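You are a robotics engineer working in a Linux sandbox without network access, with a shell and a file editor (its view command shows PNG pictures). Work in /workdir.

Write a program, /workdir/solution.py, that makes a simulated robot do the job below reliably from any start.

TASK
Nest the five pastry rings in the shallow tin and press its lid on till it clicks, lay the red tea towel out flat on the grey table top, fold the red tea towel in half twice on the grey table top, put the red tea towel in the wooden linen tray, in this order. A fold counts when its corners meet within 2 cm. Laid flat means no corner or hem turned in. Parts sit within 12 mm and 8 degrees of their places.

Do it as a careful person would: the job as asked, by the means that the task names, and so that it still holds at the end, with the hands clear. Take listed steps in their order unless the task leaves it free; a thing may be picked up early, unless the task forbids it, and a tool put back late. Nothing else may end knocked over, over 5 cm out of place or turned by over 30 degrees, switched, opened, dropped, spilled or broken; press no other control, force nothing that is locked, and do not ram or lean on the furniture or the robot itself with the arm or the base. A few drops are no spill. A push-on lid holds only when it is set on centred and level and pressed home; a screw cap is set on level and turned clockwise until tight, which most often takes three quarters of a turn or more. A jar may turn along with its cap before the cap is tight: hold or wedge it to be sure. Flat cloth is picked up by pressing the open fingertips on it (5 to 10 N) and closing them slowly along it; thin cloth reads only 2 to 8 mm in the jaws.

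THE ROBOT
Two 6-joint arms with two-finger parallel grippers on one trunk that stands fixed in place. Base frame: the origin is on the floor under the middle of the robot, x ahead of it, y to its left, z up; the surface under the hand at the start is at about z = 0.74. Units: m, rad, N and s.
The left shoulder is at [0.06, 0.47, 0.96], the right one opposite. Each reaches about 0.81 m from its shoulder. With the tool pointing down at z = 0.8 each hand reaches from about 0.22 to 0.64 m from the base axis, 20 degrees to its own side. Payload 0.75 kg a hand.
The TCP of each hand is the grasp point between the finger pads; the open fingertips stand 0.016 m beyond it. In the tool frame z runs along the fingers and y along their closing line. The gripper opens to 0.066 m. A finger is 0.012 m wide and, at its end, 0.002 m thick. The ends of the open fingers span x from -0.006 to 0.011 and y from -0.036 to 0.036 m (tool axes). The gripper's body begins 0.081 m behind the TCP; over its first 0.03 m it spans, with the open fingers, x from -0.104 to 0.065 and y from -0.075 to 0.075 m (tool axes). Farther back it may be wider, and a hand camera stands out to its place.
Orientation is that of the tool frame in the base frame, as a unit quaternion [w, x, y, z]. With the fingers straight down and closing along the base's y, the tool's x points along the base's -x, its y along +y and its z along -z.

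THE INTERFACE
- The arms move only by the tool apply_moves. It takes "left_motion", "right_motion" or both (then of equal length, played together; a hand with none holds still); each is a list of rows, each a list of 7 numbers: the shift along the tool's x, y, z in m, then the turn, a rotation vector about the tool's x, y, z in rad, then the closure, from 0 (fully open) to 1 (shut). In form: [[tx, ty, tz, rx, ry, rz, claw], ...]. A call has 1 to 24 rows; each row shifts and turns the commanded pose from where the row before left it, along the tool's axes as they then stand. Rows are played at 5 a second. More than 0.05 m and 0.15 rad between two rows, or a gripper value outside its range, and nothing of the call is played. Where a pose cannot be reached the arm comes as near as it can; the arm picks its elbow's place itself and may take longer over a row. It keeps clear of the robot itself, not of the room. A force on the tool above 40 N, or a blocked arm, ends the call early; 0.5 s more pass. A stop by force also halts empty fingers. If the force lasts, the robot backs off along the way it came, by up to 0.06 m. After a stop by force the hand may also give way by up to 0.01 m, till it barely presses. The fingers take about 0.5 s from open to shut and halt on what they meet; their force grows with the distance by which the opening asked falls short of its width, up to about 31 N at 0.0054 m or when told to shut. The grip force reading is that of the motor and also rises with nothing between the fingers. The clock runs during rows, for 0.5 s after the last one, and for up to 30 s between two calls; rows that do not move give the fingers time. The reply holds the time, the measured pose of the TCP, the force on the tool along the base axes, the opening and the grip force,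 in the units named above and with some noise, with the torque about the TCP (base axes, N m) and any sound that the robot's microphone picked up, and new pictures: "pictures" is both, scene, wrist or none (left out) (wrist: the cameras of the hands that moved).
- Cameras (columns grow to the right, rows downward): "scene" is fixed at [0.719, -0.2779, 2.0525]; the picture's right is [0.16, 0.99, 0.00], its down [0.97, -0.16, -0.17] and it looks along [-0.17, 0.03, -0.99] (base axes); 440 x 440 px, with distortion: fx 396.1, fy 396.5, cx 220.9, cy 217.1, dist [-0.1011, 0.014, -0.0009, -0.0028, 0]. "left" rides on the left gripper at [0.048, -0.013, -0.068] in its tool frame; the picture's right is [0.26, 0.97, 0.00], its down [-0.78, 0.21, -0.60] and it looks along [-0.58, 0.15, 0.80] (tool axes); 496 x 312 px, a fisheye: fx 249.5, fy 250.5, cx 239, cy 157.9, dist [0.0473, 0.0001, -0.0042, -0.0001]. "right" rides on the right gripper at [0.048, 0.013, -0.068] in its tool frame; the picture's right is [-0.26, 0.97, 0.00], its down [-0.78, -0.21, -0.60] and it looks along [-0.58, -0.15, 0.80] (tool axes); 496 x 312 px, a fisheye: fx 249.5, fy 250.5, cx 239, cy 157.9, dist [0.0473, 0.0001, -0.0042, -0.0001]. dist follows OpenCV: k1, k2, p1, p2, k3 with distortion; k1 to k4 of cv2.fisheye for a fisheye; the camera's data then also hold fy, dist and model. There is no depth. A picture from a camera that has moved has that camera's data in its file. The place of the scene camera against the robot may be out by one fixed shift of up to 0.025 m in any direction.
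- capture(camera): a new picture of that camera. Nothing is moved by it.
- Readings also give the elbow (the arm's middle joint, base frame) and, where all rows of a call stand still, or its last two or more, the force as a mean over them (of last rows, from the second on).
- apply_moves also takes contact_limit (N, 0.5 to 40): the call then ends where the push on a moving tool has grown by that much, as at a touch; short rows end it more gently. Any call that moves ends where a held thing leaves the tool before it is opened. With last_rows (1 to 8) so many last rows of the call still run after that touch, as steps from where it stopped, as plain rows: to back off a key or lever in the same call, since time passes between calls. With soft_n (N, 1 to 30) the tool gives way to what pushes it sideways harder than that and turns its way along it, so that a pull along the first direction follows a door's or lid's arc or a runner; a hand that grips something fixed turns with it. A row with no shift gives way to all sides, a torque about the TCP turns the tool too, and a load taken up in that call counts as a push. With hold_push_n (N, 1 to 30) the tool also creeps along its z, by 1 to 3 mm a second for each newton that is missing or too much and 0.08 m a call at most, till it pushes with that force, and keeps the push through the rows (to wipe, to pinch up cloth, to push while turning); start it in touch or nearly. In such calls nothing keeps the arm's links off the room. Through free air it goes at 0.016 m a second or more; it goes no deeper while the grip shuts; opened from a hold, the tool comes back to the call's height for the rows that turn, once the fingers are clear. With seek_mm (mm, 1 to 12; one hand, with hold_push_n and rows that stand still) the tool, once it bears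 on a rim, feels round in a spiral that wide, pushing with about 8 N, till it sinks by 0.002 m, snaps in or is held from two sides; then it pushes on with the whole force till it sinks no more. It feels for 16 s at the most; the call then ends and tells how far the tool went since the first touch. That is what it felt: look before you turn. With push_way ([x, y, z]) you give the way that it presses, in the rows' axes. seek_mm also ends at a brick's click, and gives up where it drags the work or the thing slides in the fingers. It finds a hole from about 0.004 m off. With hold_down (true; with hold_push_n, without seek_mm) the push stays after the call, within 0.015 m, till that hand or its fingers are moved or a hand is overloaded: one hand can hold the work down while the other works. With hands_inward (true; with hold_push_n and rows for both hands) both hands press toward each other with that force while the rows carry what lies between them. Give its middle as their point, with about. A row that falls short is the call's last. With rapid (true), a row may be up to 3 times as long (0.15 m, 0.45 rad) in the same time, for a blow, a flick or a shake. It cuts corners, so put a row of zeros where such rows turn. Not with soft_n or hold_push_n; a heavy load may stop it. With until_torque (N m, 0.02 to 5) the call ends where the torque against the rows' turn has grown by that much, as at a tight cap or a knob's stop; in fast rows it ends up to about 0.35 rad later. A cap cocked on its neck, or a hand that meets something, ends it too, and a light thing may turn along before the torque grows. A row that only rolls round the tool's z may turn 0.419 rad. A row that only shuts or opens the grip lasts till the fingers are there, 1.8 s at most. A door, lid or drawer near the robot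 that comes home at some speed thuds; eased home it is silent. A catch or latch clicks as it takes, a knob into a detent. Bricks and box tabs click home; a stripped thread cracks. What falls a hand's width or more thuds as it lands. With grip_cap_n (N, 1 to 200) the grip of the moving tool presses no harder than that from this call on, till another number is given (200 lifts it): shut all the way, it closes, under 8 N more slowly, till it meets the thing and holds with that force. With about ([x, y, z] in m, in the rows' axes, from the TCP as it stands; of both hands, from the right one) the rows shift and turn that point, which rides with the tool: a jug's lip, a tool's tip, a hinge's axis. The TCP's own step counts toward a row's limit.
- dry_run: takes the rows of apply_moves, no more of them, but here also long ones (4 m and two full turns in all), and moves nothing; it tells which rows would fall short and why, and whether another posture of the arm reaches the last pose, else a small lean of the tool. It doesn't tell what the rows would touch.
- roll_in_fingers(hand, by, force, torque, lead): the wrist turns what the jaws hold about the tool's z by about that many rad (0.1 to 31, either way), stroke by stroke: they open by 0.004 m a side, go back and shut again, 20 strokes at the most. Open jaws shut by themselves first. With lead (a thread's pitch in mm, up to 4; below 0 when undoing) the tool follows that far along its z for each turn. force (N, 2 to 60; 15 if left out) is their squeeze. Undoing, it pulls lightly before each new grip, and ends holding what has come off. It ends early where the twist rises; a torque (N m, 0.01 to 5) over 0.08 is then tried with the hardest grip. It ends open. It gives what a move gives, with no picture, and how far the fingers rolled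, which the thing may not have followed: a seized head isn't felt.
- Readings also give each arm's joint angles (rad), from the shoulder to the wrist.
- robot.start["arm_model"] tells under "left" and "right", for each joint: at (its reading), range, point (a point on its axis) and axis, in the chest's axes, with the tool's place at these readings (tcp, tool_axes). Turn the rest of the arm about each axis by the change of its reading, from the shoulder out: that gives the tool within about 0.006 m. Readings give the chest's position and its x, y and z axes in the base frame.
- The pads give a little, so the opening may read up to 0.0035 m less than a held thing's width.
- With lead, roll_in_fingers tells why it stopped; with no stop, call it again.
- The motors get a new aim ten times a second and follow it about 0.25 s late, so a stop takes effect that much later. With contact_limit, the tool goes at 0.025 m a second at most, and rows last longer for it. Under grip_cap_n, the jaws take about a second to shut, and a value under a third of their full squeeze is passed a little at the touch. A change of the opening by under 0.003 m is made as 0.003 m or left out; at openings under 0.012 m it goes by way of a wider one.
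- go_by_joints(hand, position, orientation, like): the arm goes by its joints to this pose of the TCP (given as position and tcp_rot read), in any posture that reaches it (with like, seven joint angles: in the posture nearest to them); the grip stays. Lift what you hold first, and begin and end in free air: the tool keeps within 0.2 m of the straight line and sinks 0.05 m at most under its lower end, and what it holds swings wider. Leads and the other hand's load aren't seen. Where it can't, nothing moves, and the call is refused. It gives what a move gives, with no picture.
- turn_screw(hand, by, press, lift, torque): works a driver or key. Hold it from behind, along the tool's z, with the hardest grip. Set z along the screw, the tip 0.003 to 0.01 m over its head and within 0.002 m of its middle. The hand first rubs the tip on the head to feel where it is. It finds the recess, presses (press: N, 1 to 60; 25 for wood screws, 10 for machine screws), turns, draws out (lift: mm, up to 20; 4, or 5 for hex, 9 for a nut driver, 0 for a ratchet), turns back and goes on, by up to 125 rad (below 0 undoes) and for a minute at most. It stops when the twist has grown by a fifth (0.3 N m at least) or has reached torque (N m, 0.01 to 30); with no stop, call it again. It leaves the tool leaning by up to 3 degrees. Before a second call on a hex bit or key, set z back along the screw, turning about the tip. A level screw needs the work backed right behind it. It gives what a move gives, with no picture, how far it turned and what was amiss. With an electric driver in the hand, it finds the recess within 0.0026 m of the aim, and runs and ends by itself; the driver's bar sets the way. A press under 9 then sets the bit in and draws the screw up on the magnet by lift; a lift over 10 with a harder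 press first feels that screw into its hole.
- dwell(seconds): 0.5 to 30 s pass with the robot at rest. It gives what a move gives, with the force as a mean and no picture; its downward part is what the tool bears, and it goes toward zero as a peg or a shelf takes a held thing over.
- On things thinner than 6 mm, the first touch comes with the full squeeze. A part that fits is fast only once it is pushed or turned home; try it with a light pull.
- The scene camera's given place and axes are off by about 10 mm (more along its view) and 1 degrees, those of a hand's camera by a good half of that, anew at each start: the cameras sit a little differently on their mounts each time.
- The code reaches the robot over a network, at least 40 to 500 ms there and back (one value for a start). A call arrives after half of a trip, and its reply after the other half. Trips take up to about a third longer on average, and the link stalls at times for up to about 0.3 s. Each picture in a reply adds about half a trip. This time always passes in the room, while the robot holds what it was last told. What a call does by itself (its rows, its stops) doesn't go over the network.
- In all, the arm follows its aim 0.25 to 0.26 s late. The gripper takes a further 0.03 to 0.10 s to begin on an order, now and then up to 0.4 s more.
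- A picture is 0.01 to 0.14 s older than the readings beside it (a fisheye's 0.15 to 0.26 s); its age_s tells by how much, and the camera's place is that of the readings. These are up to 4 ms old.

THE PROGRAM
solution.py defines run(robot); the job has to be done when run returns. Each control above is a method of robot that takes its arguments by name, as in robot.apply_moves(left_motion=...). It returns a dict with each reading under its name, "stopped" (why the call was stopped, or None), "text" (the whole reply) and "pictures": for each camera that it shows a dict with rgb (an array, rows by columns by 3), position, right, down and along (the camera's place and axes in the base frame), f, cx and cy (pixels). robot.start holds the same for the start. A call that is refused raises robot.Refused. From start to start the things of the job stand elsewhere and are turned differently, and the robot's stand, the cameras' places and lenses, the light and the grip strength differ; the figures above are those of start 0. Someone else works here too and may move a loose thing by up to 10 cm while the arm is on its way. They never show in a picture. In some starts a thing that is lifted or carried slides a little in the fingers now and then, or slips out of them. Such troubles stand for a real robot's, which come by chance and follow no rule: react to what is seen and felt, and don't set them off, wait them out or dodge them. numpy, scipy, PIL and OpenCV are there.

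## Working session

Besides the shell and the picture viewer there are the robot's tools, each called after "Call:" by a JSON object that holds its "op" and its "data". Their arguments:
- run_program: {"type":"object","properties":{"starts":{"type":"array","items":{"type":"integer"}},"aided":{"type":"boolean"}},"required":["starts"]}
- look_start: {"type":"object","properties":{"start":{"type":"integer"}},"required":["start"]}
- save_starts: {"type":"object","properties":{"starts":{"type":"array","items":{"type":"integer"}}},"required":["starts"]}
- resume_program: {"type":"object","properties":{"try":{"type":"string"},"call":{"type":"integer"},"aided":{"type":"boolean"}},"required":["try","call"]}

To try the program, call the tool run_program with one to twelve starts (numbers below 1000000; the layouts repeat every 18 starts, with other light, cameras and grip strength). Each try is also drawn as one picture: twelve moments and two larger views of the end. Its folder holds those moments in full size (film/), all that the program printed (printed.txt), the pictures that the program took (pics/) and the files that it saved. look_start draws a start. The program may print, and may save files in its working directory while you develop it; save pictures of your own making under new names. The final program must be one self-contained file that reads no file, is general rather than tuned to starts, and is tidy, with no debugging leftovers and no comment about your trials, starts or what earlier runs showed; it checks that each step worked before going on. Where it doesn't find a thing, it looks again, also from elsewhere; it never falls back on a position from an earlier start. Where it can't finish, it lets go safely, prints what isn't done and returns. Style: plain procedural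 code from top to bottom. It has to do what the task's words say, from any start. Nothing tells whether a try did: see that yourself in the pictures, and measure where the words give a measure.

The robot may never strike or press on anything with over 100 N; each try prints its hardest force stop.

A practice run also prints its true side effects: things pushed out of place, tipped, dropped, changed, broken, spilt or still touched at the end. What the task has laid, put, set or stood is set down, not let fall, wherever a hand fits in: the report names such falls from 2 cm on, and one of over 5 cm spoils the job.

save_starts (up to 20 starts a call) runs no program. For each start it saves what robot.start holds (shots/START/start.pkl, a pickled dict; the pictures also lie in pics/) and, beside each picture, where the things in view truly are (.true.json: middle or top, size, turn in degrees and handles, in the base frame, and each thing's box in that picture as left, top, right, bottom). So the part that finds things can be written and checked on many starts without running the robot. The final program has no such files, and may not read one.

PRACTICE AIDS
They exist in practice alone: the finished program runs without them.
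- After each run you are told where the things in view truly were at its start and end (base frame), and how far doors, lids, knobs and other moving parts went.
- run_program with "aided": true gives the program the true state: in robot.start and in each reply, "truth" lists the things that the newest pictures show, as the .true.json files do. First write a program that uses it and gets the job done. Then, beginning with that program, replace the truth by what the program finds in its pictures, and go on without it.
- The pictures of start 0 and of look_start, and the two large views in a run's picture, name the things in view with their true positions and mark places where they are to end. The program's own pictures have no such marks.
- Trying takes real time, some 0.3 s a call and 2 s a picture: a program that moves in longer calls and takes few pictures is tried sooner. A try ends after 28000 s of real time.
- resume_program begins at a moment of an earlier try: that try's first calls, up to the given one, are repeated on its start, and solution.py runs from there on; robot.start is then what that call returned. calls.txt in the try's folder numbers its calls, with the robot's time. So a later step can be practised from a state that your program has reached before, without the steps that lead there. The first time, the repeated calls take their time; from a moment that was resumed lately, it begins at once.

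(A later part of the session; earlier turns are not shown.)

```bash
cd /workdir && cat src/70_cloth.py
```

```text
# ---------------------------------------------------------------- seeing the towel

TOWEL = np.array([0.51, 0.35])
CHECK = 0.039               # one red and one white stripe of its print
CLOTH_TOP = TABLE + 0.003


def cloth_pixels(view, points, step):
    """For points of a level plane: whether this picture shows them, and whether it shows the towel there."""
    uv = project(view, points)
    t, light = sample(view['tint'], uv), np.exp(sample(view['shade'], uv)[..., 1]) - 25
    redness = cv2.GaussianBlur(t[..., 0] + 0.6 * t[..., 1], (0, 0), 0.0008 / step)
    seen = sample(view['free'], uv) > 0.99
    red = cv2.morphologyEx(((redness > 0.33) & seen & (t[..., 1] > -0.45)).astype(np.uint8), cv2.MORPH_OPEN, disc(1))
    near = seen & (cv2.dilate(red, disc(int(0.022 / step))) > 0)
    grey = near & (np.abs(redness) < 0.04)
    table = np.percentile(light[grey], 60) if grey.any() else 0
    pale = near & (redness > 0.05) & (t[..., 1] > -0.17) & (light > 1.06 * table)
    cloth = cv2.morphologyEx(((red > 0) | pale).astype(np.uint8), cv2.MORPH_CLOSE, disc(int(0.004 / step)))
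    cloth = cv2.morphologyEx(ndimage.binary_fill_holes(cloth).astype(np.uint8), cv2.MORPH_OPEN, disc(int(0.002 / step)))
    dark = cv2.dilate(((light < 0.45 * table) & (cloth == 0)).astype(np.uint8), disc(2))
    return seen & (dark == 0), cloth


def chart(views, low, high, z=CLOTH_TOP, step=0.001):
    """A map of a level plane: 1 on the towel, 0 off it and 0.5 where no picture tells."""
    points = plane(low, high, z, step)
    total, weights = 0.5e-9, 1e-9
    for view in views:
        seen, cloth = cloth_pixels(view, points, step)
        ray = view['place'] - points
        weight = seen * (ray[..., 2] / norm(ray) ** 3) ** 2
        total, weights = total + weight * cloth, weights + weight
    return dict(points=points, step=step, cloth=(total / weights).astype(np.float32))


def on_chart(plan, points):
    return sample(plan['cloth'], ((points[..., :2] - plan['points'][0, 0, :2]) / plan['step'])[..., ::-1], 0.5)


def find_corner(plan, guess, inward, radius=0.04):
    """The towel's corner near this place that opens about this way: its tip, its middle heading and a score."""
    plan = dict(plan, cloth=cv2.GaussianBlur(plan['cloth'], (0, 0), 0.0015 / plan['step']))
    along = np.arange(0.004, 0.05, 0.003)[:, None]

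    def score(tip, first, last):
        total = 0
        for way, side in ((first, 90), (last, -90)):
            hem = tip[..., None, :] + along * level(way)
            for offset in (0.003, 0.012, -0.003, -0.012):
                total = total + np.sign(offset) * on_chart(plan, hem + offset * level(way + side)).mean(-1) / 4
        return total

    tips = plane(guess - radius, guess + radius, plan['points'][0, 0, 2], 0.003).reshape(-1, 3)
    ways = inward + np.arange(-48, 49, 8)
    scores = np.array([score(tips, way - 45, way + 45) for way in ways])
    i, j = np.unravel_index(scores.argmax(), scores.shape)
    start = np.r_[1000 * tips[j, :2], ways[i] - 45, ways[i] + 45]
    fit = minimize(lambda x: 2e-4 * (x[3] - x[2] - 90) ** 2 - score(at_height(x / 1000, 0), x[2], x[3]), start,
                   method='Nelder-Mead', options=dict(initial_simplex=np.r_[[start], start + 3 * np.eye(4)], xatol=0.1))
    keep_chart(plan, [(at_height(fit.x / 1000, tips[0, 2]), fit.x[2:].mean(), -fit.fun)])  # dev
    return at_height(fit.x / 1000, tips[0, 2]), fit.x[2:].mean(), -fit.fun


def match_print(view, guess, inward, choices, radius):
    """The corner whose checks fit the picture best: its misfit, its tip and its first stripes.
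    choices: for both hems, anticlockwise, whether the first stripe along the other one is red (0) or white (0.5)."""
    step, size = 0.001, 0.06
    points = plane(guess - radius - size, guess + radius + size + step / 2, guess[2], step)
    pixels = project(view, points)
    seen = (sample(view['free'], pixels) > 0.99).astype(np.float32)
    red = np.clip(sample(view['tint'][..., 0] + 0.6 * view['tint'][..., 1], pixels) / 0.5, 0, 1.4)
    patch = plane((-size, -size), (size + step / 2,) * 2, 0, step)
    best = (np.inf,)
    for way in inward + np.arange(-12, 13, 3):
        u, v = (patch @ level(way + side) for side in (-45, 45))
        window = ((np.minimum(u, v) > -0.015) & (np.maximum(u, 0) + np.maximum(v, 0) < size) & (norm(patch) < size))
        for stripes in choices:
            a, b = ((w / CHECK + first) % 1 < 0.5 for w, first in zip((u, v), stripes))
            model = (0.2 + 0.8 * (a | b) + 0.4 * (a & b)) * (np.minimum(u, v) > 0)
            model = cv2.GaussianBlur(model.astype(np.float32), (0, 0), 1)
            misfit = sum(cv2.matchTemplate(seen * image, window.astype(np.float32) * kernel, cv2.TM_CCORR)
                         for image, kernel in ((red ** 2 - 0.15, 1), (red, -2 * model), (1, model ** 2)))
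            misfit = 0.15 + misfit / window.sum()
            i, j = np.unravel_index(misfit.argmin(), misfit.shape)
            if misfit[i, j] < best[0]:
                best = (misfit[i, j], points[i + len(patch) // 2, j + len(patch) // 2], stripes)
    return best


def towel_outline(plan):
    """The points of the largest patch of towel on a map."""
    labels, count = ndimage.label(plan['cloth'] > 0.6)
    sizes = np.bincount(labels.ravel())[1:]
    if not count or sizes.max() * plan['step'] ** 2 < 0.01:
        raise Trouble('the towel was not found')
    return plan['points'][labels == 1 + sizes.argmax()]


def outermost(points, way):
    return points[np.argmax(points @ level(way))]


def blunt(outline, inward, step):
    """Whether the corner that opens this way is cut off, as it is with its tip tucked under."""
    depths = [outline @ level(inward + turn) for turn in (-20, -10, 0, 10, 20)]
    return max(np.sum(depth < depth.min() + 0.012) for depth in depths) * step ** 2 > 0.00058


def find_back(views):
    """How far ahead the table top is clear: up to the first shadow and edge that run across it."""
    points = plane((0.66, -0.32), (0.86, 0.04), TABLE, 0.002)
    shade = mosaic(views, points, lambda view: view['shade'][..., 2])
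    edges = np.median(np.abs(shade[4:] - shade[:-4]) * (shade[4:] * shade[:-4] > 0), axis=1)
    return points[2 + np.argmax(np.r_[edges[:-1] > 0.045, True]), 0, 0] + 0.018


# ---------------------------------------------------------------- handling cloth

PAD = np.array([PAD_X, 0.0, TIP])       # the middle between the fingertips, in the tool's axes
REST = {'left': (np.array([0.30, 0.24, 0.97]), hand_axes(-40)), 'right': (np.array([0.30, -0.40, 0.97]), hand_axes(20))}


def tips(h):
    p, R = tool(h)
    return p + R @ PAD


def posed(point, R):
    """The tool pose with the fingertips at this point."""
    return point - R @ PAD, R


def leaning(h, point, yaws, toward, lean, tilt=0):
    """The tool pose with the fingertips at this point and swung toward a heading, in the first of the yaws that suits.
    Across that, the hand has as nearly this tilt as the arm allows."""
    R = rot(np.radians(lean) * np.cross(level(toward), UP))
    return handiest(h, [(abs(more) / 20 + abs(yaw - yaws[0]) / 8, posed(point, R @ hand_axes(yaw, tilt + more)), [])
                        for more in range(-40, 50, 5) for yaw in yaws])


def reaching(h, point, yaw, room=0.1):
    """The tool pose with the fingertips at this point and this heading, leaning no more than the joints' room needs."""
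    outward, best = level(heading(point - shoulder(h))), (-np.inf, None)
    near = norm((point - shoulder(h))[:2]) < 0.6 and point[0] < 0.3
    for tilt in np.radians(np.arange(0, 112, 2)):
        z = np.sin(tilt) * (level(180) if near and point[2] < 0.9 else outward) - np.cos(tilt) * UP
        y = unit(np.cross(level(yaw), z))
        R = np.array([np.cross(y, z), y, z]).T
        best = max(best, (slack(h, point - R @ PAD, R), (point - R @ PAD, R)), key=lambda choice: choice[0])
        if best[0] > room:
            break
    return best[1]


def rest_hand(h):
    fly(h, REST[h], 0.9, claw=0)


def overhead_pose(h, point, distance, yaw):
    """A pose from which the hand's camera sees a point as nearly from straight above as the arm allows."""
    choices = []
    for turn in (0, -20, 20, -40, 40):
        for tilt in range(-25, 41, 5):
            R = hand_axes(yaw + turn, tilt)
            choices.append((abs(turn) / 40 + (tilt + 25) / 20, (viewing(h, point, R, distance), R), []))
    return handiest(h, choices)


def look_from(poses):
    reply = fly_both(poses, 0.83, claw=0, rest=3, pictures='wrist')
    return {h: look(h, reply) for h in poses}


def corner_in(view, guess, inward, z=CLOTH_TOP):
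    S['charted'] = view  # dev
    return find_corner(chart([view], guess - 0.11, guess + 0.11, z), guess, inward)


def see_corners(guesses):
    """Each hand looks closely at a corner, given as (place, heading inward, heading of the hand)."""
    S['close up'] = look_from({h: overhead_pose(h, place + 0.02 * level(inward), 0.19, yaw)
                               for h, (place, inward, yaw) in guesses.items()})
    keep(S.get('tag'), S['close up'].values())  # dev
    return {h: corner_in(S['close up'][h], place, inward, place[2]) for h, (place, inward, _) in guesses.items()}


def bear_down(poses, force):
    """Lower the aims below these poses until each tool bears so many newtons more than in free air.
    The soft joints would let the fingertips slide away from the shoulder, so the aims also come in."""
    aims, lowering = {h: p.copy() for h, (p, R) in poses.items()}, list(poses)
    for _ in range(10):
        travel({h: [(aims[h], poses[h][1])] for h in lowering}, speed=0.07)
        for h in list(lowering):
            missing = min(force + 3.5 - S['reading'][h + '_contact_force'][2], 8)
            outward = at_height(aims[h] - shoulder(h), 0)
            step = -missing * (0.0006 * unit(outward) + (0.0002 + 0.003 * outward @ outward) * UP)
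            if missing >= 1.5 and h not in S['adrift']:
                aims[h] = aims[h] + step - 0.6 * at_height(tips(h) - poses[h][0] - poses[h][1] @ PAD, 0)
                continue
            lowering.remove(h)
            if missing < -7:
                print('backing off', h, missing)  # dev
                aims[h] = aims[h] + step / 2
                play({h: [(S['command'][h][0] + step / 2, S['command'][h][1])]})
        if not lowering:
            break
    return aims


def slide(strokes, force=5):
    """Press the shut fingertips on the cloth and draw it along the table, each hand from a start to an end."""
    ways = {h: [reaching(h, start + t * (end - start), 0) for t in (0.0, 0.5, 1.0)] for h, (start, end) in strokes.items()}
    fly_both({h: (way[0][0] + 0.03 * UP, way[0][1]) for h, way in ways.items()}, 0.81, claw=1)
    aims = bear_down({h: way[0] for h, way in ways.items()}, force)
    travel({h: [(p + aims[h] - way[0][0], R) for p, R in way[1:]] for h, way in ways.items()}, speed=0.08)
    travel({h: [(tool(h)[0] + 0.04 * UP, tool(h)[1])] for h in ways})


def work_jaws(hands, widths):
    """Take the fingers through these openings, one a row. The hands stir a little so that no row waits."""
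    stirs = [0.001 * (k % 2) * UP for k in range(len(widths))][::-1]
    play({h: [(S['command'][h][0] + stir, S['command'][h][1]) for stir in stirs] for h in hands},
         {h: [claw_for(w) for w in widths] for h in hands})


def squeeze(hands):
    """Fingers that halt early on cloth are opened a little and shut again until they hold it firmly."""
    for _ in range(3):
        weak = [h for h in hands if S['reading'][h + '_grip_force'] < 14]
        if not weak:
            break
        work_jaws(weak, [max(0.0035, *(gap(h) + 0.0005 for h in weak))] * 2)
        work_jaws(weak, [0.0] * 2)


def has_cloth(h):
    return 0.0008 < gap(h) < 0.02


def pinching_pose(h, point, inward, side):
    """The fingertips round this point, closing along a heading; the hand leans along the ridge if it has to."""
    choices = []
    for tilt in range(-40, 46, 5):
        p, R = posed(point, hand_axes(inward + side, tilt))
        choices.append((abs(tilt) / 20, (p, R), [p - 0.012 * UP, p - [0.02, 0, 0]]))
    return handiest(h, choices)


def fingertips(h, inward):
    """The ends of the outer and the inner finger."""
    across = tool(h)[1][:, 1] * np.sign(tool(h)[1][:, 1] @ inward) * (gap(h) / 2 + 0.001)
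    return tips(h) - across, tips(h) + across


def rocked(pose, inward, angle):
    """A pose turned about its fingertips; a positive angle lowers the outer finger."""
    R = rot(angle * np.cross(inward, UP)) @ pose[1]
    return pose[0] + (pose[1] - R) @ PAD, R


def set_fingers(poses, inward, width, force):
    """Press the open fingertips down so that both bear. Returns by how much the inner one stands higher."""
    def rock(angles):
        play({h: [rocked(S['command'][h], inward[h], angle)] for h, angle in angles.items()})
        return {h: np.array(fingertips(h, inward[h]))[:, 2] for h in poses}

    fly_both({h: (p + 0.045 * UP, R) for h, (p, R) in poses.items()}, 0.81, claw=claw_for(width))
    settle_both({h: (p + 0.025 * UP, R) for h, (p, R) in poses.items()})
    bear_down(poses, force)
    on_outer = rock({h: 0.06 for h in poses})
    heights = rock({h: -0.12 for h in poses})
    steps = {h: heights[h][1] - on_outer[h][0] for h in poses}
    for _ in range(4):
        misses = {h: (steps[h] + 0.0002 + heights[h][0] - heights[h][1]) / (width + 0.002) for h in poses}
        if max(np.abs(list(misses.values()))) < 0.005:
            break
        heights = rock(misses)
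    return steps


def scrape(poses, inward, width, rise=0.025):
    """Pinch up all layers at an edge: the inner finger pins them, the outer one pushes their hems along the table.
    Returns whether every hand holds cloth."""
    steps = set_fingers(poses, inward, width, 7)
    pins = {h: fingertips(h, inward[h])[1] for h in poses}
    start, lead = dict(S['command']), {h: 0.003 * inward[h] for h in poses}
    widths = np.linspace(width, 0.012, 11)
    for first in (1, 6):
        paths = {}
        for h in poses:
            step = np.clip(steps[h], 0.0, 0.005)
            paths[h] = [rocked((start[h][0] + lead[h] + inward[h] * (width - w) / 2, start[h][1]), inward[h],
                               step / (max(w, 0.016) + 0.002) - step / (width + 0.002)) for w in widths[first:first + 5]]
            paths[h].append((paths[h][-1][0] - 0.001 * UP, paths[h][-1][1]))
        if 'force' in str(play(paths, {h: [claw_for(w) for w in widths[first - 1:first + 5]] for h in poses})['stopped']):
            return False
        for h in poses:
            lead[h] = lead[h] + 0.7 * ((pins[h] - fingertips(h, inward[h])[1]) @ inward[h]) * inward[h]
    play({h: [path[-2], path[-1]] for h, path in paths.items()}, {h: [1, 1] for h in poses})
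    squeeze(poses)
    S['adrift'].clear()
    if rise:
        travel({h: [posed(tips(h) + rise * UP, R)] for h, (p, R) in poses.items()}, speed=0.08)
    print('scraped', mm(list(steps.values())), [(h, gap(h), S['reading'][h + '_grip_force']) for h in poses])  # dev
    return all(has_cloth(h) for h in poses)


def grip_corners(guesses, facing):
    """Both hands pinch up a near corner across its diagonal. Returns the corners as they lay."""
    width = 0.054
    for nearest in (0.232, 0.222, 0.215, 0.215, 0.215, 0.215):
        found = see_corners(guesses)
        print('corners', S.get('tag'), seen(found)); pairs(S.get('tag'))  # dev
        corners = {h: at_height(found[h][0], CLOTH_TOP) for h in HANDS}
        ways = {h: np.clip(found[h][1], guesses[h][1] - 20, guesses[h][1] + 20) for h in HANDS}
        guesses = {h: (at_height(corners[h], guesses[h][0][2]), *guesses[h][1:]) for h in HANDS}
        too_near = {h: corners[h] + 0.05 * level(ways[h]) for h in HANDS if corners[h][0] < nearest}
        if min(score for _, _, score in found.values()) < 0.45:
            continue
        if too_near:
            slide({h: (start, start + [0.255 - corners[h][0], 0, 0]) for h, start in too_near.items()})
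        elif scrape({h: pinching_pose(h, corners[h] + (width / 2 - 0.004) * level(ways[h]), ways[h], facing[h] + 45 * SIDE[h])
                     for h in HANDS}, {h: level(ways[h]) for h in HANDS}, width):
            S['facing'] = facing
            return corners
        else:
            release()
    raise Trouble('a corner of the towel could not be pinched up')


def turn_on_table(middle, goal, turn, line, radius):
    """Two fingertips press the folded towel on a line through its middle, and turn it while that slides to a goal."""
    def pose(h, t):
        across = line + t * turn
        place = at_height(middle + [1 - (1 - t) ** 2, t ** 3, 0] * (goal - middle), CLOTH_TOP)
        return reaching(h, place + SIDE[h] * (radius + min(0.002, 0.01 * t)) * level(across), across - 100 + 20 * SIDE[h])

    fly_both({h: (pose(h, 0)[0] + 0.04 * UP, pose(h, 0)[1]) for h in HANDS}, 0.81, claw=1)
    stages = np.linspace(0, 1, int(abs(turn) / 35) + 2)
    for first, last in zip(stages, stages[1:]):
        ways = {h: [pose(h, t) for t in np.linspace(first, last, 5)] for h in HANDS}
        aims = bear_down({h: way[0] for h, way in ways.items()}, 6)
        travel({h: [(p + aims[h] - way[0][0], R) for p, R in way[1:]] for h, way in ways.items()}, speed=0.08)
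    travel({h: [(tool(h)[0] + 0.04 * UP, tool(h)[1])] for h in HANDS})


def holding_poses(marks, half, room):
    """Poses of both hands that hold an edge, for marks (x, y, z and the heading across the edge) of its middle."""
    return {h: [reaching(h, np.array(middle) + half * level(ahead + 90 * SIDE[h]), ahead + S['facing'][h], room)
                for *middle, ahead in marks] for h in HANDS}


def check_hold():
    if not all(has_cloth(h) for h in HANDS):
        raise Slip('the towel slipped out of the fingers')


def carry(marks, half, room=0.1, **options):
    """Take the edge that both hands hold through these marks, the hands ending twice half apart."""
    across = tips('left') - tips('right')
    marks = np.array([[*(tips('left') + tips('right')) / 2, heading(across) - 90], *marks])
    dense = np.concatenate([np.linspace(a, b, int(max(norm(b[:3] - a[:3]) / 0.04, abs(b[3] - a[3]) / 15)) + 2)[1:]
                            for a, b in zip(marks, marks[1:])])
    travel(holding_poses(dense, half, room), **{'speed': 0.2, **options})
    check_hold()


def sweep(marks, half, room):
    """Take the held edge through these marks quickly, one a row."""
    paths = {}
    for h, poses in holding_poses(marks, half, room).items():
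        q = [read_joints(h)] + [joints_for(h, *pose) for pose in poses]
        paths[h] = [forward(h, b + friction_lead(h, b, (b - a) / 0.01)) for a, b in zip(q, q[1:])]
    play(paths, rapid=True)


def open_outward(outward, width):
    """Open the jaws by the outer fingers alone while the inner ones stay. Returns the poses that this leads to."""
    across = {h: tool(h)[1][:, 1] * np.sign(tool(h)[1][:, 1] @ way) for h, way in outward.items()}
    ends = {h: (tool(h)[0] + width / 2 * across[h], tool(h)[1]) for h in outward}
    widths = np.linspace(0, width, 6)[1:]
    play({h: [(S['command'][h][0] + w / 2 * across[h], S['command'][h][1]) for w in widths] for h in outward},
         {h: [claw_for(w) for w in (*widths[1:], width)] for h in outward})
    return ends


def release(hands=HANDS):
    jaws({h: 0.05 for h in hands}, rows=3)
    travel({h: [(tool(h)[0] + 0.08 * UP, tool(h)[1])] for h in hands}, speed=0.12)


def put_cloth_down():
    """Lower whatever cloth the hands still hold to the table, toward the robot, and let it go."""
    for h in filter(has_cloth, HANDS):
        place = tips(h)
        low = np.array([max(0.27, place[0] - place[2] + TABLE), place[1], TABLE + 0.045])
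        travel({h: routes({h: tool(h)}, {h: reaching(h, low, S['facing'][h])})[h]}, speed=0.15)
    release()
```

```bash
cd /workdir && cat src/20_motion.py src/80_towel.py
```

```text
# ---------------------------------------------------------------- moving

def call(control, **arguments):
    reply = getattr(S['robot'], control)(**arguments)
    S['reading'] = {**S['reading'], **reply}
    S['heard'] += str(reply.get('heard') or '')
    return reply


def play(paths, claws=None, pictures=None, **options):
    """Send the hands through lists of commanded poses, one pose a row. Returns the last reply."""
    count = len(next(iter(paths.values())))
    for first in range(0, count, 24):
        motions = {}
        for h, poses in paths.items():
            rows = []
            for k in range(first, min(first + 24, count)):
                (p0, R0), (p, R) = S['command'][h], poses[k]
                if claws and h in claws:
                    S['claw'][h] = float(np.clip(claws[h][k], 0, 1))
                rows.append([float(v) for v in (*(R0.T @ (p - p0)), *rotvec(R0.T @ R), S['claw'][h])])
                S['command'][h] = (p, R)
            motions[h + '_motion'] = rows
        if pictures and first + 24 >= count:
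            options['pictures'] = pictures
        reply = call('apply_moves', **motions, **options)
        if reply['stopped'] or 'out of reach' in reply['text']:
            print('a move fell short:', reply['stopped'] or [reply[k] for k in reply if 'out of reach' in k])  # dev
            for h in paths:
                S['command'][h] = read_pose(h)
                S['adrift'].add(h)
            break
    return reply


def between(a, b, t):
    return a[0] + t * (b[0] - a[0]), a[1] @ rot(t * rotvec(a[1].T @ b[1]))


def eased(courses, speed, spin=0.6):
    """Rows along routes of commanded poses, with a soft start and end so that the arm does not overshoot."""
    cost = np.max([[max(norm(b[0] - a[0]) / speed, norm(rotvec(a[1].T @ b[1])) / spin,
                        abs(inverse(h, *b)[2] - inverse(h, *a)[2]) / spin, 1e-6)
                    for a, b in zip(route, route[1:])] for h, route in courses.items()], axis=0)
    marks = np.r_[0, np.cumsum(cost)] / 0.2
    for count in range(1, 400):
        k = np.arange(count)
        pace = np.minimum(1.0, np.minimum((k + 1) / 2.5, ((count - k) / 4.0) ** 1.5))
        if pace.sum() >= marks[-1]:
            break
    places = np.interp(np.cumsum(pace) / pace.sum() * marks[-1], marks, np.arange(len(marks)))
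    index = np.minimum(places.astype(int), len(cost) - 1)
    return {h: [between(route[i], route[i + 1], t - i) for i, t in zip(index, places)] for h, route in courses.items()}


def friction_lead(h, q, ways):
    """How far the command must lie beyond q for the joints to get there, moving these ways (-1 to 1)."""
    load = 1.0 + 2.6 * np.sin(q[1]) + 1.0 * np.sin(q[1] + q[2])
    rising = np.array([-0.006, -0.008 * load, -0.008, -0.006, -0.007, -0.006])
    sinking = np.array([0.006, 0.007, 0.012, 0.006, 0.007, 0.006])
    share = (np.clip(ways, -1, 1) + 1) / 2
    learned = S['lead'][h]
    return (1 - share) * (rising + learned[0]) + share * (sinking + learned[1])


def travel(ways, speed=0.22, claws=None, rest=0, **options):
    """Take the hands through lists of true poses (of equal length)."""
    courses, ends = {}, {}
    for h, poses in ways.items():
        before, last = read_joints(h), tool(h)
        courses[h] = [S['command'][h]]
        for pose in poses:
            q = joints_for(h, *pose)
            share = min(1.0, 0.03 / max(norm(pose[0] - last[0]), 0.2 * norm(rotvec(last[1].T @ pose[1])), 1e-6))
            near = before if share == 1.0 else joints_for(h, *between(pose, last, share))
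            way = np.clip((q - near) / 0.0012, -1, 1)
            courses[h].append(forward(h, q + friction_lead(h, q, way)))
            before, last = q, pose
        ends[h] = (q, way)
    paths = {h: path + path[-1:] * rest for h, path in eased(courses, speed).items()}
    count = len(next(iter(paths.values())))
    reply = play(paths, {h: [c] * count for h, c in (claws or {}).items()}, **options)
    S['last aim'] = ends
    return reply


def move(h, p, R, claw=None, **options):
    return travel({h: [(np.asarray(p, float), R)]}, claws=None if claw is None else {h: claw}, **options)


def learn_friction(h):
    """Take what the last move through free air left over into the lead of later ones."""
    q, way = S['last aim'][h]
    miss = np.clip(q - read_joints(h), -0.012, 0.012) * (np.abs(way) > 0.9)
    S['lead'][h] += np.array([np.where(way < 0, 0.7, 0.3), np.where(way > 0, 0.7, 0.3)]) * miss
    S['lead'][h] = np.clip(S['lead'][h], -0.025, 0.025)


def settle_both(poses, within=0.0015, tries=2, **options):
    """Move one or both hands through free air, then take up what the joints' friction has left over."""
    for _ in range(tries):
        reply = travel({h: [pose] for h, pose in poses.items()}, **{'speed': 0.1, **options})
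        for h in poses:
            learn_friction(h)
        if all(norm(tool(h)[0] - p) < within for h, (p, R) in poses.items()):
            break
    return reply


def settle(h, p, R, within=0.0008, tries=3, **options):
    return settle_both({h: (p, R)}, within, tries, **options)


def resync(h):
    """Bring the robot's aim and ours together again after a move that fell short."""
    p, R = read_pose(h)
    x, y, z, w = Rotation.from_matrix(R).as_quat()
    try:
        call('go_by_joints', hand=h, position=p.tolist(), orientation=[w, x, y, z])
    except S['robot'].Refused:
        pass
    S['command'][h] = (p, R)
    S['adrift'].discard(h)


def raised(pose, height):
    return at_height(pose[0], max(pose[0][2], height)), pose[1]


def routes(starts, goals):
    """Poses from start to goal for each hand, straight in the joints so that none passes its end, and without a dip."""
    ends = {h: (joints_for(h, *starts[h]), joints_for(h, *goals[h])) for h in goals}
    steps = np.linspace(0, 1, int(max(np.abs(b - a).max() for a, b in ends.values()) / 0.15) + 2)[1:]
    return {h: [raised(true_tool(h, a + t * (b - a), S['errors'][h]), min(starts[h][0][2], goals[h][0][2])) for t in steps]
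            for h, (a, b) in ends.items()}


def fly_both(goals, height, claw=None, **options):
    """One or both hands go up to a safe height, across, and down to their goals."""
    for h in S['adrift'] & set(goals):
        resync(h)
    starts = {h: raised(tool(h), height) for h in goals}
    across = routes(starts, {h: raised(goal, height) for h, goal in goals.items()})
    up = int(any(starts[h][0][2] > tool(h)[0][2] + 0.003 for h in goals))
    down = int(any(p[2] < height for p, _ in goals.values()))
    return travel({h: [starts[h]] * up + across[h] + [goals[h]] * down for h in goals},
                  claws=None if claw is None else {h: claw for h in goals}, **options)


def fly(h, goal, height, claw=None, **options):
    return fly_both({h: goal}, height, claw, **options)


def handiest(h, choices, hindrance=None):
    """Of choices (cost, pose, more places to be reached with its axes), the pose that suits the arm best."""
    best = (np.inf, None)
    for cost, (p, R), places in sorted(choices, key=lambda choice: choice[0]):
        if cost >= best[0]:
            break
        room = min(slack(h, place, R) for place in (p, *places))
        cost += 15 * max(0.0, 0.14 - room) + 50 * max(0.0, 0.04 - room)
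        if cost < best[0] and room > 0:
            best = min(best, (cost + (hindrance(p, R) if hindrance else 0), (p, R)), key=lambda choice: choice[0])
    if best[1] is None:
        raise Trouble('a place is out of reach')
    return best[1]


def claw_for(width):
    return 1 - min(width, JAW) / JAW


def jaws(widths, rows=3, **options):
    """Open or shut the fingers gradually while the hands stay."""
    claws = {h: list(np.linspace(S['claw'][h], claw_for(w), rows + 1)[1:]) + [claw_for(w)] for h, w in widths.items()}
    return play({h: [S['command'][h]] * (rows + 1) for h in widths}, claws, **options)


def begin(robot):
    S.update(robot=robot, reading=dict(robot.start), adrift=set(), heard='', held=None, things={}, drawn=0.0)
    S['command'] = {h: read_pose(h) for h in HANDS}
    S['claw'] = {h: claw_for(gap(h)) for h in HANDS}
    S['errors'] = {h: np.zeros(24) for h in HANDS}
    S['lead'] = {h: np.zeros((2, 6)) for h in HANDS}


# ---------------------------------------------------------------- spreading the towel

HALF_GRIP = 0.146           # half the distance of the hands that hold a short edge by its corners


def table_views(places, distance=0.33):
    return [look_from({'right': overhead_pose('right', at_height(place, TABLE), distance, yaw)})['right']
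            for *place, yaw in places]


def find_tray():
    for shift in (0.0, 0.06):
        views = table_views([(0.42, -0.58, 0), (0.52 - shift, -0.42 - shift, 10), (0.33 + shift, -0.36 - shift, 10)])
        tray = find_slab(TRAY, views, (0.1, -0.9), (0.8, -0.05))
        if tray:
            print('tray', tray[:2])  # dev
            return tray
    raise Trouble('the linen tray was not found')


def draw_tray(tray, distance):
    """Draw the tray so far to the left (or, below 0, to the right) with the fingertips inside its leading wall."""
    middle, yaw, _ = tray
    way = level(yaw + 90) * np.sign(level(yaw + 90)[1] * distance)
    start = at_height(middle + (TRAY[1] / 2 - 0.025) * way, TABLE + 0.017)
    end = start + 0.017 * way + [0, distance, 0]
    first, last = (reaching('right', point, 0) for point in (start, end))
    fly('right', first, 0.84, claw=1)
    travel({'right': [reaching('right', start + 0.017 * way, 0), last]}, speed=0.06)
    travel({'right': [(last[0] - 0.008 * way, last[1]), (last[0] - 0.008 * way + 0.07 * UP, last[1])]}, speed=0.1)


def clear_lane():
    """Choose where the towel is to lie, beside the board, and draw the tray out of the way."""
    rest_hand('left')
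    left = min(*slab_corners(S['board'])[:, 1], S['things']['tin'][0][1] - 0.036, 0.11)
    S['lane'] = left - 0.03 - TOWEL[1] / 2
    home = tray = find_tray()
    for _ in range(3):
        overlap = slab_corners(tray)[:, 1].max() - (S['lane'] - TOWEL[1] / 2 - 0.045)
        if overlap < 0:
            return
        draw_tray(tray, -overlap - 0.014)
        tray = find_tray()
        S['drawn'] = home[0][1] - tray[0][1]
    raise Trouble('the tray would not move aside')


def survey_lane():
    y = S['lane']
    views = table_views([(0.32, y + 0.08, 10), (0.62, y + 0.1, 30), (0.64, y - 0.1, 10), (0.36, y - 0.08, 0)], 0.3)
    S['charted'] = views  # dev
    return views, chart(views, (0.16, y - 0.3), (0.84, y + 0.26), step=0.002)


def draw_out_corners(corners):
    """Draw the two near corners of the crumpled towel apart so that they lie flat."""
    for h in ('right', 'left'):
        tip, inward, _ = see_corners({h: (corners[h], -45 * SIDE[h], 0)})[h]
        corners[h] = np.array([0.248, S['lane'] + 0.16 * SIDE[h], CLOTH_TOP])
        slide({h: (tip + 0.022 * level(inward), corners[h] + 0.022 * level(inward))})
        if h == 'right':
            move(h, *overhead_pose(h, corners[h], 0.19, 0))


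def swing_out(near):
    """Swing the hanging towel away from the robot, and draw it back until it lies flat with its near edge here."""
    y, far, room, aside = S['lane'], near + 0.40, 0.5, 0.0
    while slack('left', *reaching('left', np.array([far, y + aside + HALF_GRIP, TABLE + 0.535]), 45, room)) < 0.22:
        far, aside = (far, aside + 0.005) if aside < 0.02 else (far - 0.005, aside)
    carry([(0.32, y, TABLE + 0.15, 0)], HALF_GRIP)
    carry([(far - 0.28, y + aside, TABLE + 0.555, 0)], HALF_GRIP, room, rest=12)
    stroke = [(0.19, 0.555), (0.095, 0.55), (0.008, 0.54), (0.0, 0.535), (0.0, 0.495), (0.015, 0.41), (0.055, 0.34), (0.11, 0.28)]
    sweep([(far - back, y + aside, TABLE + z, 0) for back, z in stroke], HALF_GRIP, room)
    carry([(near + 0.135, y, TABLE + 0.13, 0), (near + 0.05, y, TABLE + 0.05, 0), (near + 0.036, y, TABLE + 0.03, 0),
           (near + 0.046, y, TABLE + 0.02, 0)], HALF_GRIP, speed=0.12)


def lay_near_corners(near):
    """Let go of the held corners and press them out flat. The right one is soft and tends to stand on its tip,
    so the inner finger first pins the cloth beside it and draws that in."""
    width = 0.036

    def pose(h, out, lean=0, opening=width):
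        outward, angle = level(135 * SIDE[h]), np.radians(lean)
        pin = np.array([near + 0.046, S['lane'] + SIDE[h] * HALF_GRIP, TABLE + 0.002]) + out * outward
        return leaning(h, pin + opening / 2 * (np.cos(angle) * outward + np.sin(angle) * UP), [45 * SIDE[h]], 135 * SIDE[h], lean)

    pinning = pose('right', 0, 20, 0)
    press = bear_down({'right': pinning}, 4)['right'] - pinning[0]
    open_outward({h: level(135 * SIDE[h]) for h in HANDS}, width)
    travel({'right': [(p + press, R) for p, R in (pose('right', -0.022, 20), pose('right', -0.022))]}, speed=0.06)
    starts = {'left': pose('left', -0.004), 'right': pose('right', -0.022)}
    aims = bear_down(starts, 4)
    travel({h: [(aims[h] + (pose(h, 0.006)[0] - p), pose(h, 0.006)[1])] for h, (p, R) in starts.items()}, speed=0.06)
    travel({h: [(tool(h)[0] + 0.06 * UP, tool(h)[1])] for h in HANDS}, speed=0.1)


def measure_flat(plan):
    """The four corners of the towel, from the near left one round, and whether it lies flat between them."""
    outline = towel_outline(plan)
    found = [find_corner(plan, outermost(outline, way + 180), way, 0.03) for way in (-45, 45, 135, -135)]
    corners = np.array([tip for tip, _, _ in found])
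    sides = norm(corners - np.roll(corners, -1, axis=0))
    tucked = [blunt(outline, way, plan['step']) for _, way, _ in found]
    area = len(outline) * plan['step'] ** 2 / TOWEL.prod()
    print('flat?', corners[:, :2].round(3).tolist(), 'sides', sides.round(3), 'tucked', tucked, 'area %.2f' % area, 'scores', np.round([f[2] for f in found], 2))  # dev
    return corners, bool(np.all(sides > TOWEL[[1, 0, 1, 0]] - 0.025) and not any(tucked) and area > 0.94)


def spread_towel():
    """Lay the towel out flat. Returns its corners."""
    S['tag'] = 'flatten'  # dev
    views, plan = survey_lane()
    near = np.clip(find_back(views) - TOWEL[0] - 0.035, 0.215, 0.25)
    for _ in range(6):
        outline = towel_outline(plan)
        corners = {h: outermost(outline, 135 * SIDE[h]) for h in HANDS}
        if norm(corners['left'] - corners['right']) < 0.28:
            draw_out_corners(corners)
        grip_corners({h: (corners[h], -45 * SIDE[h], 0) for h in HANDS}, {'left': 45, 'right': -45})
        try:
            swing_out(near)
            lay_near_corners(near)
        except Slip:
            put_cloth_down()
        rest_hand('left')
        _, plan = survey_lane()
        towel_truth('flat near %.3f' % near)  # dev
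        corners, flat = measure_flat(plan)
        if flat:
            return corners
    raise Trouble('the towel would not lie flat')
```

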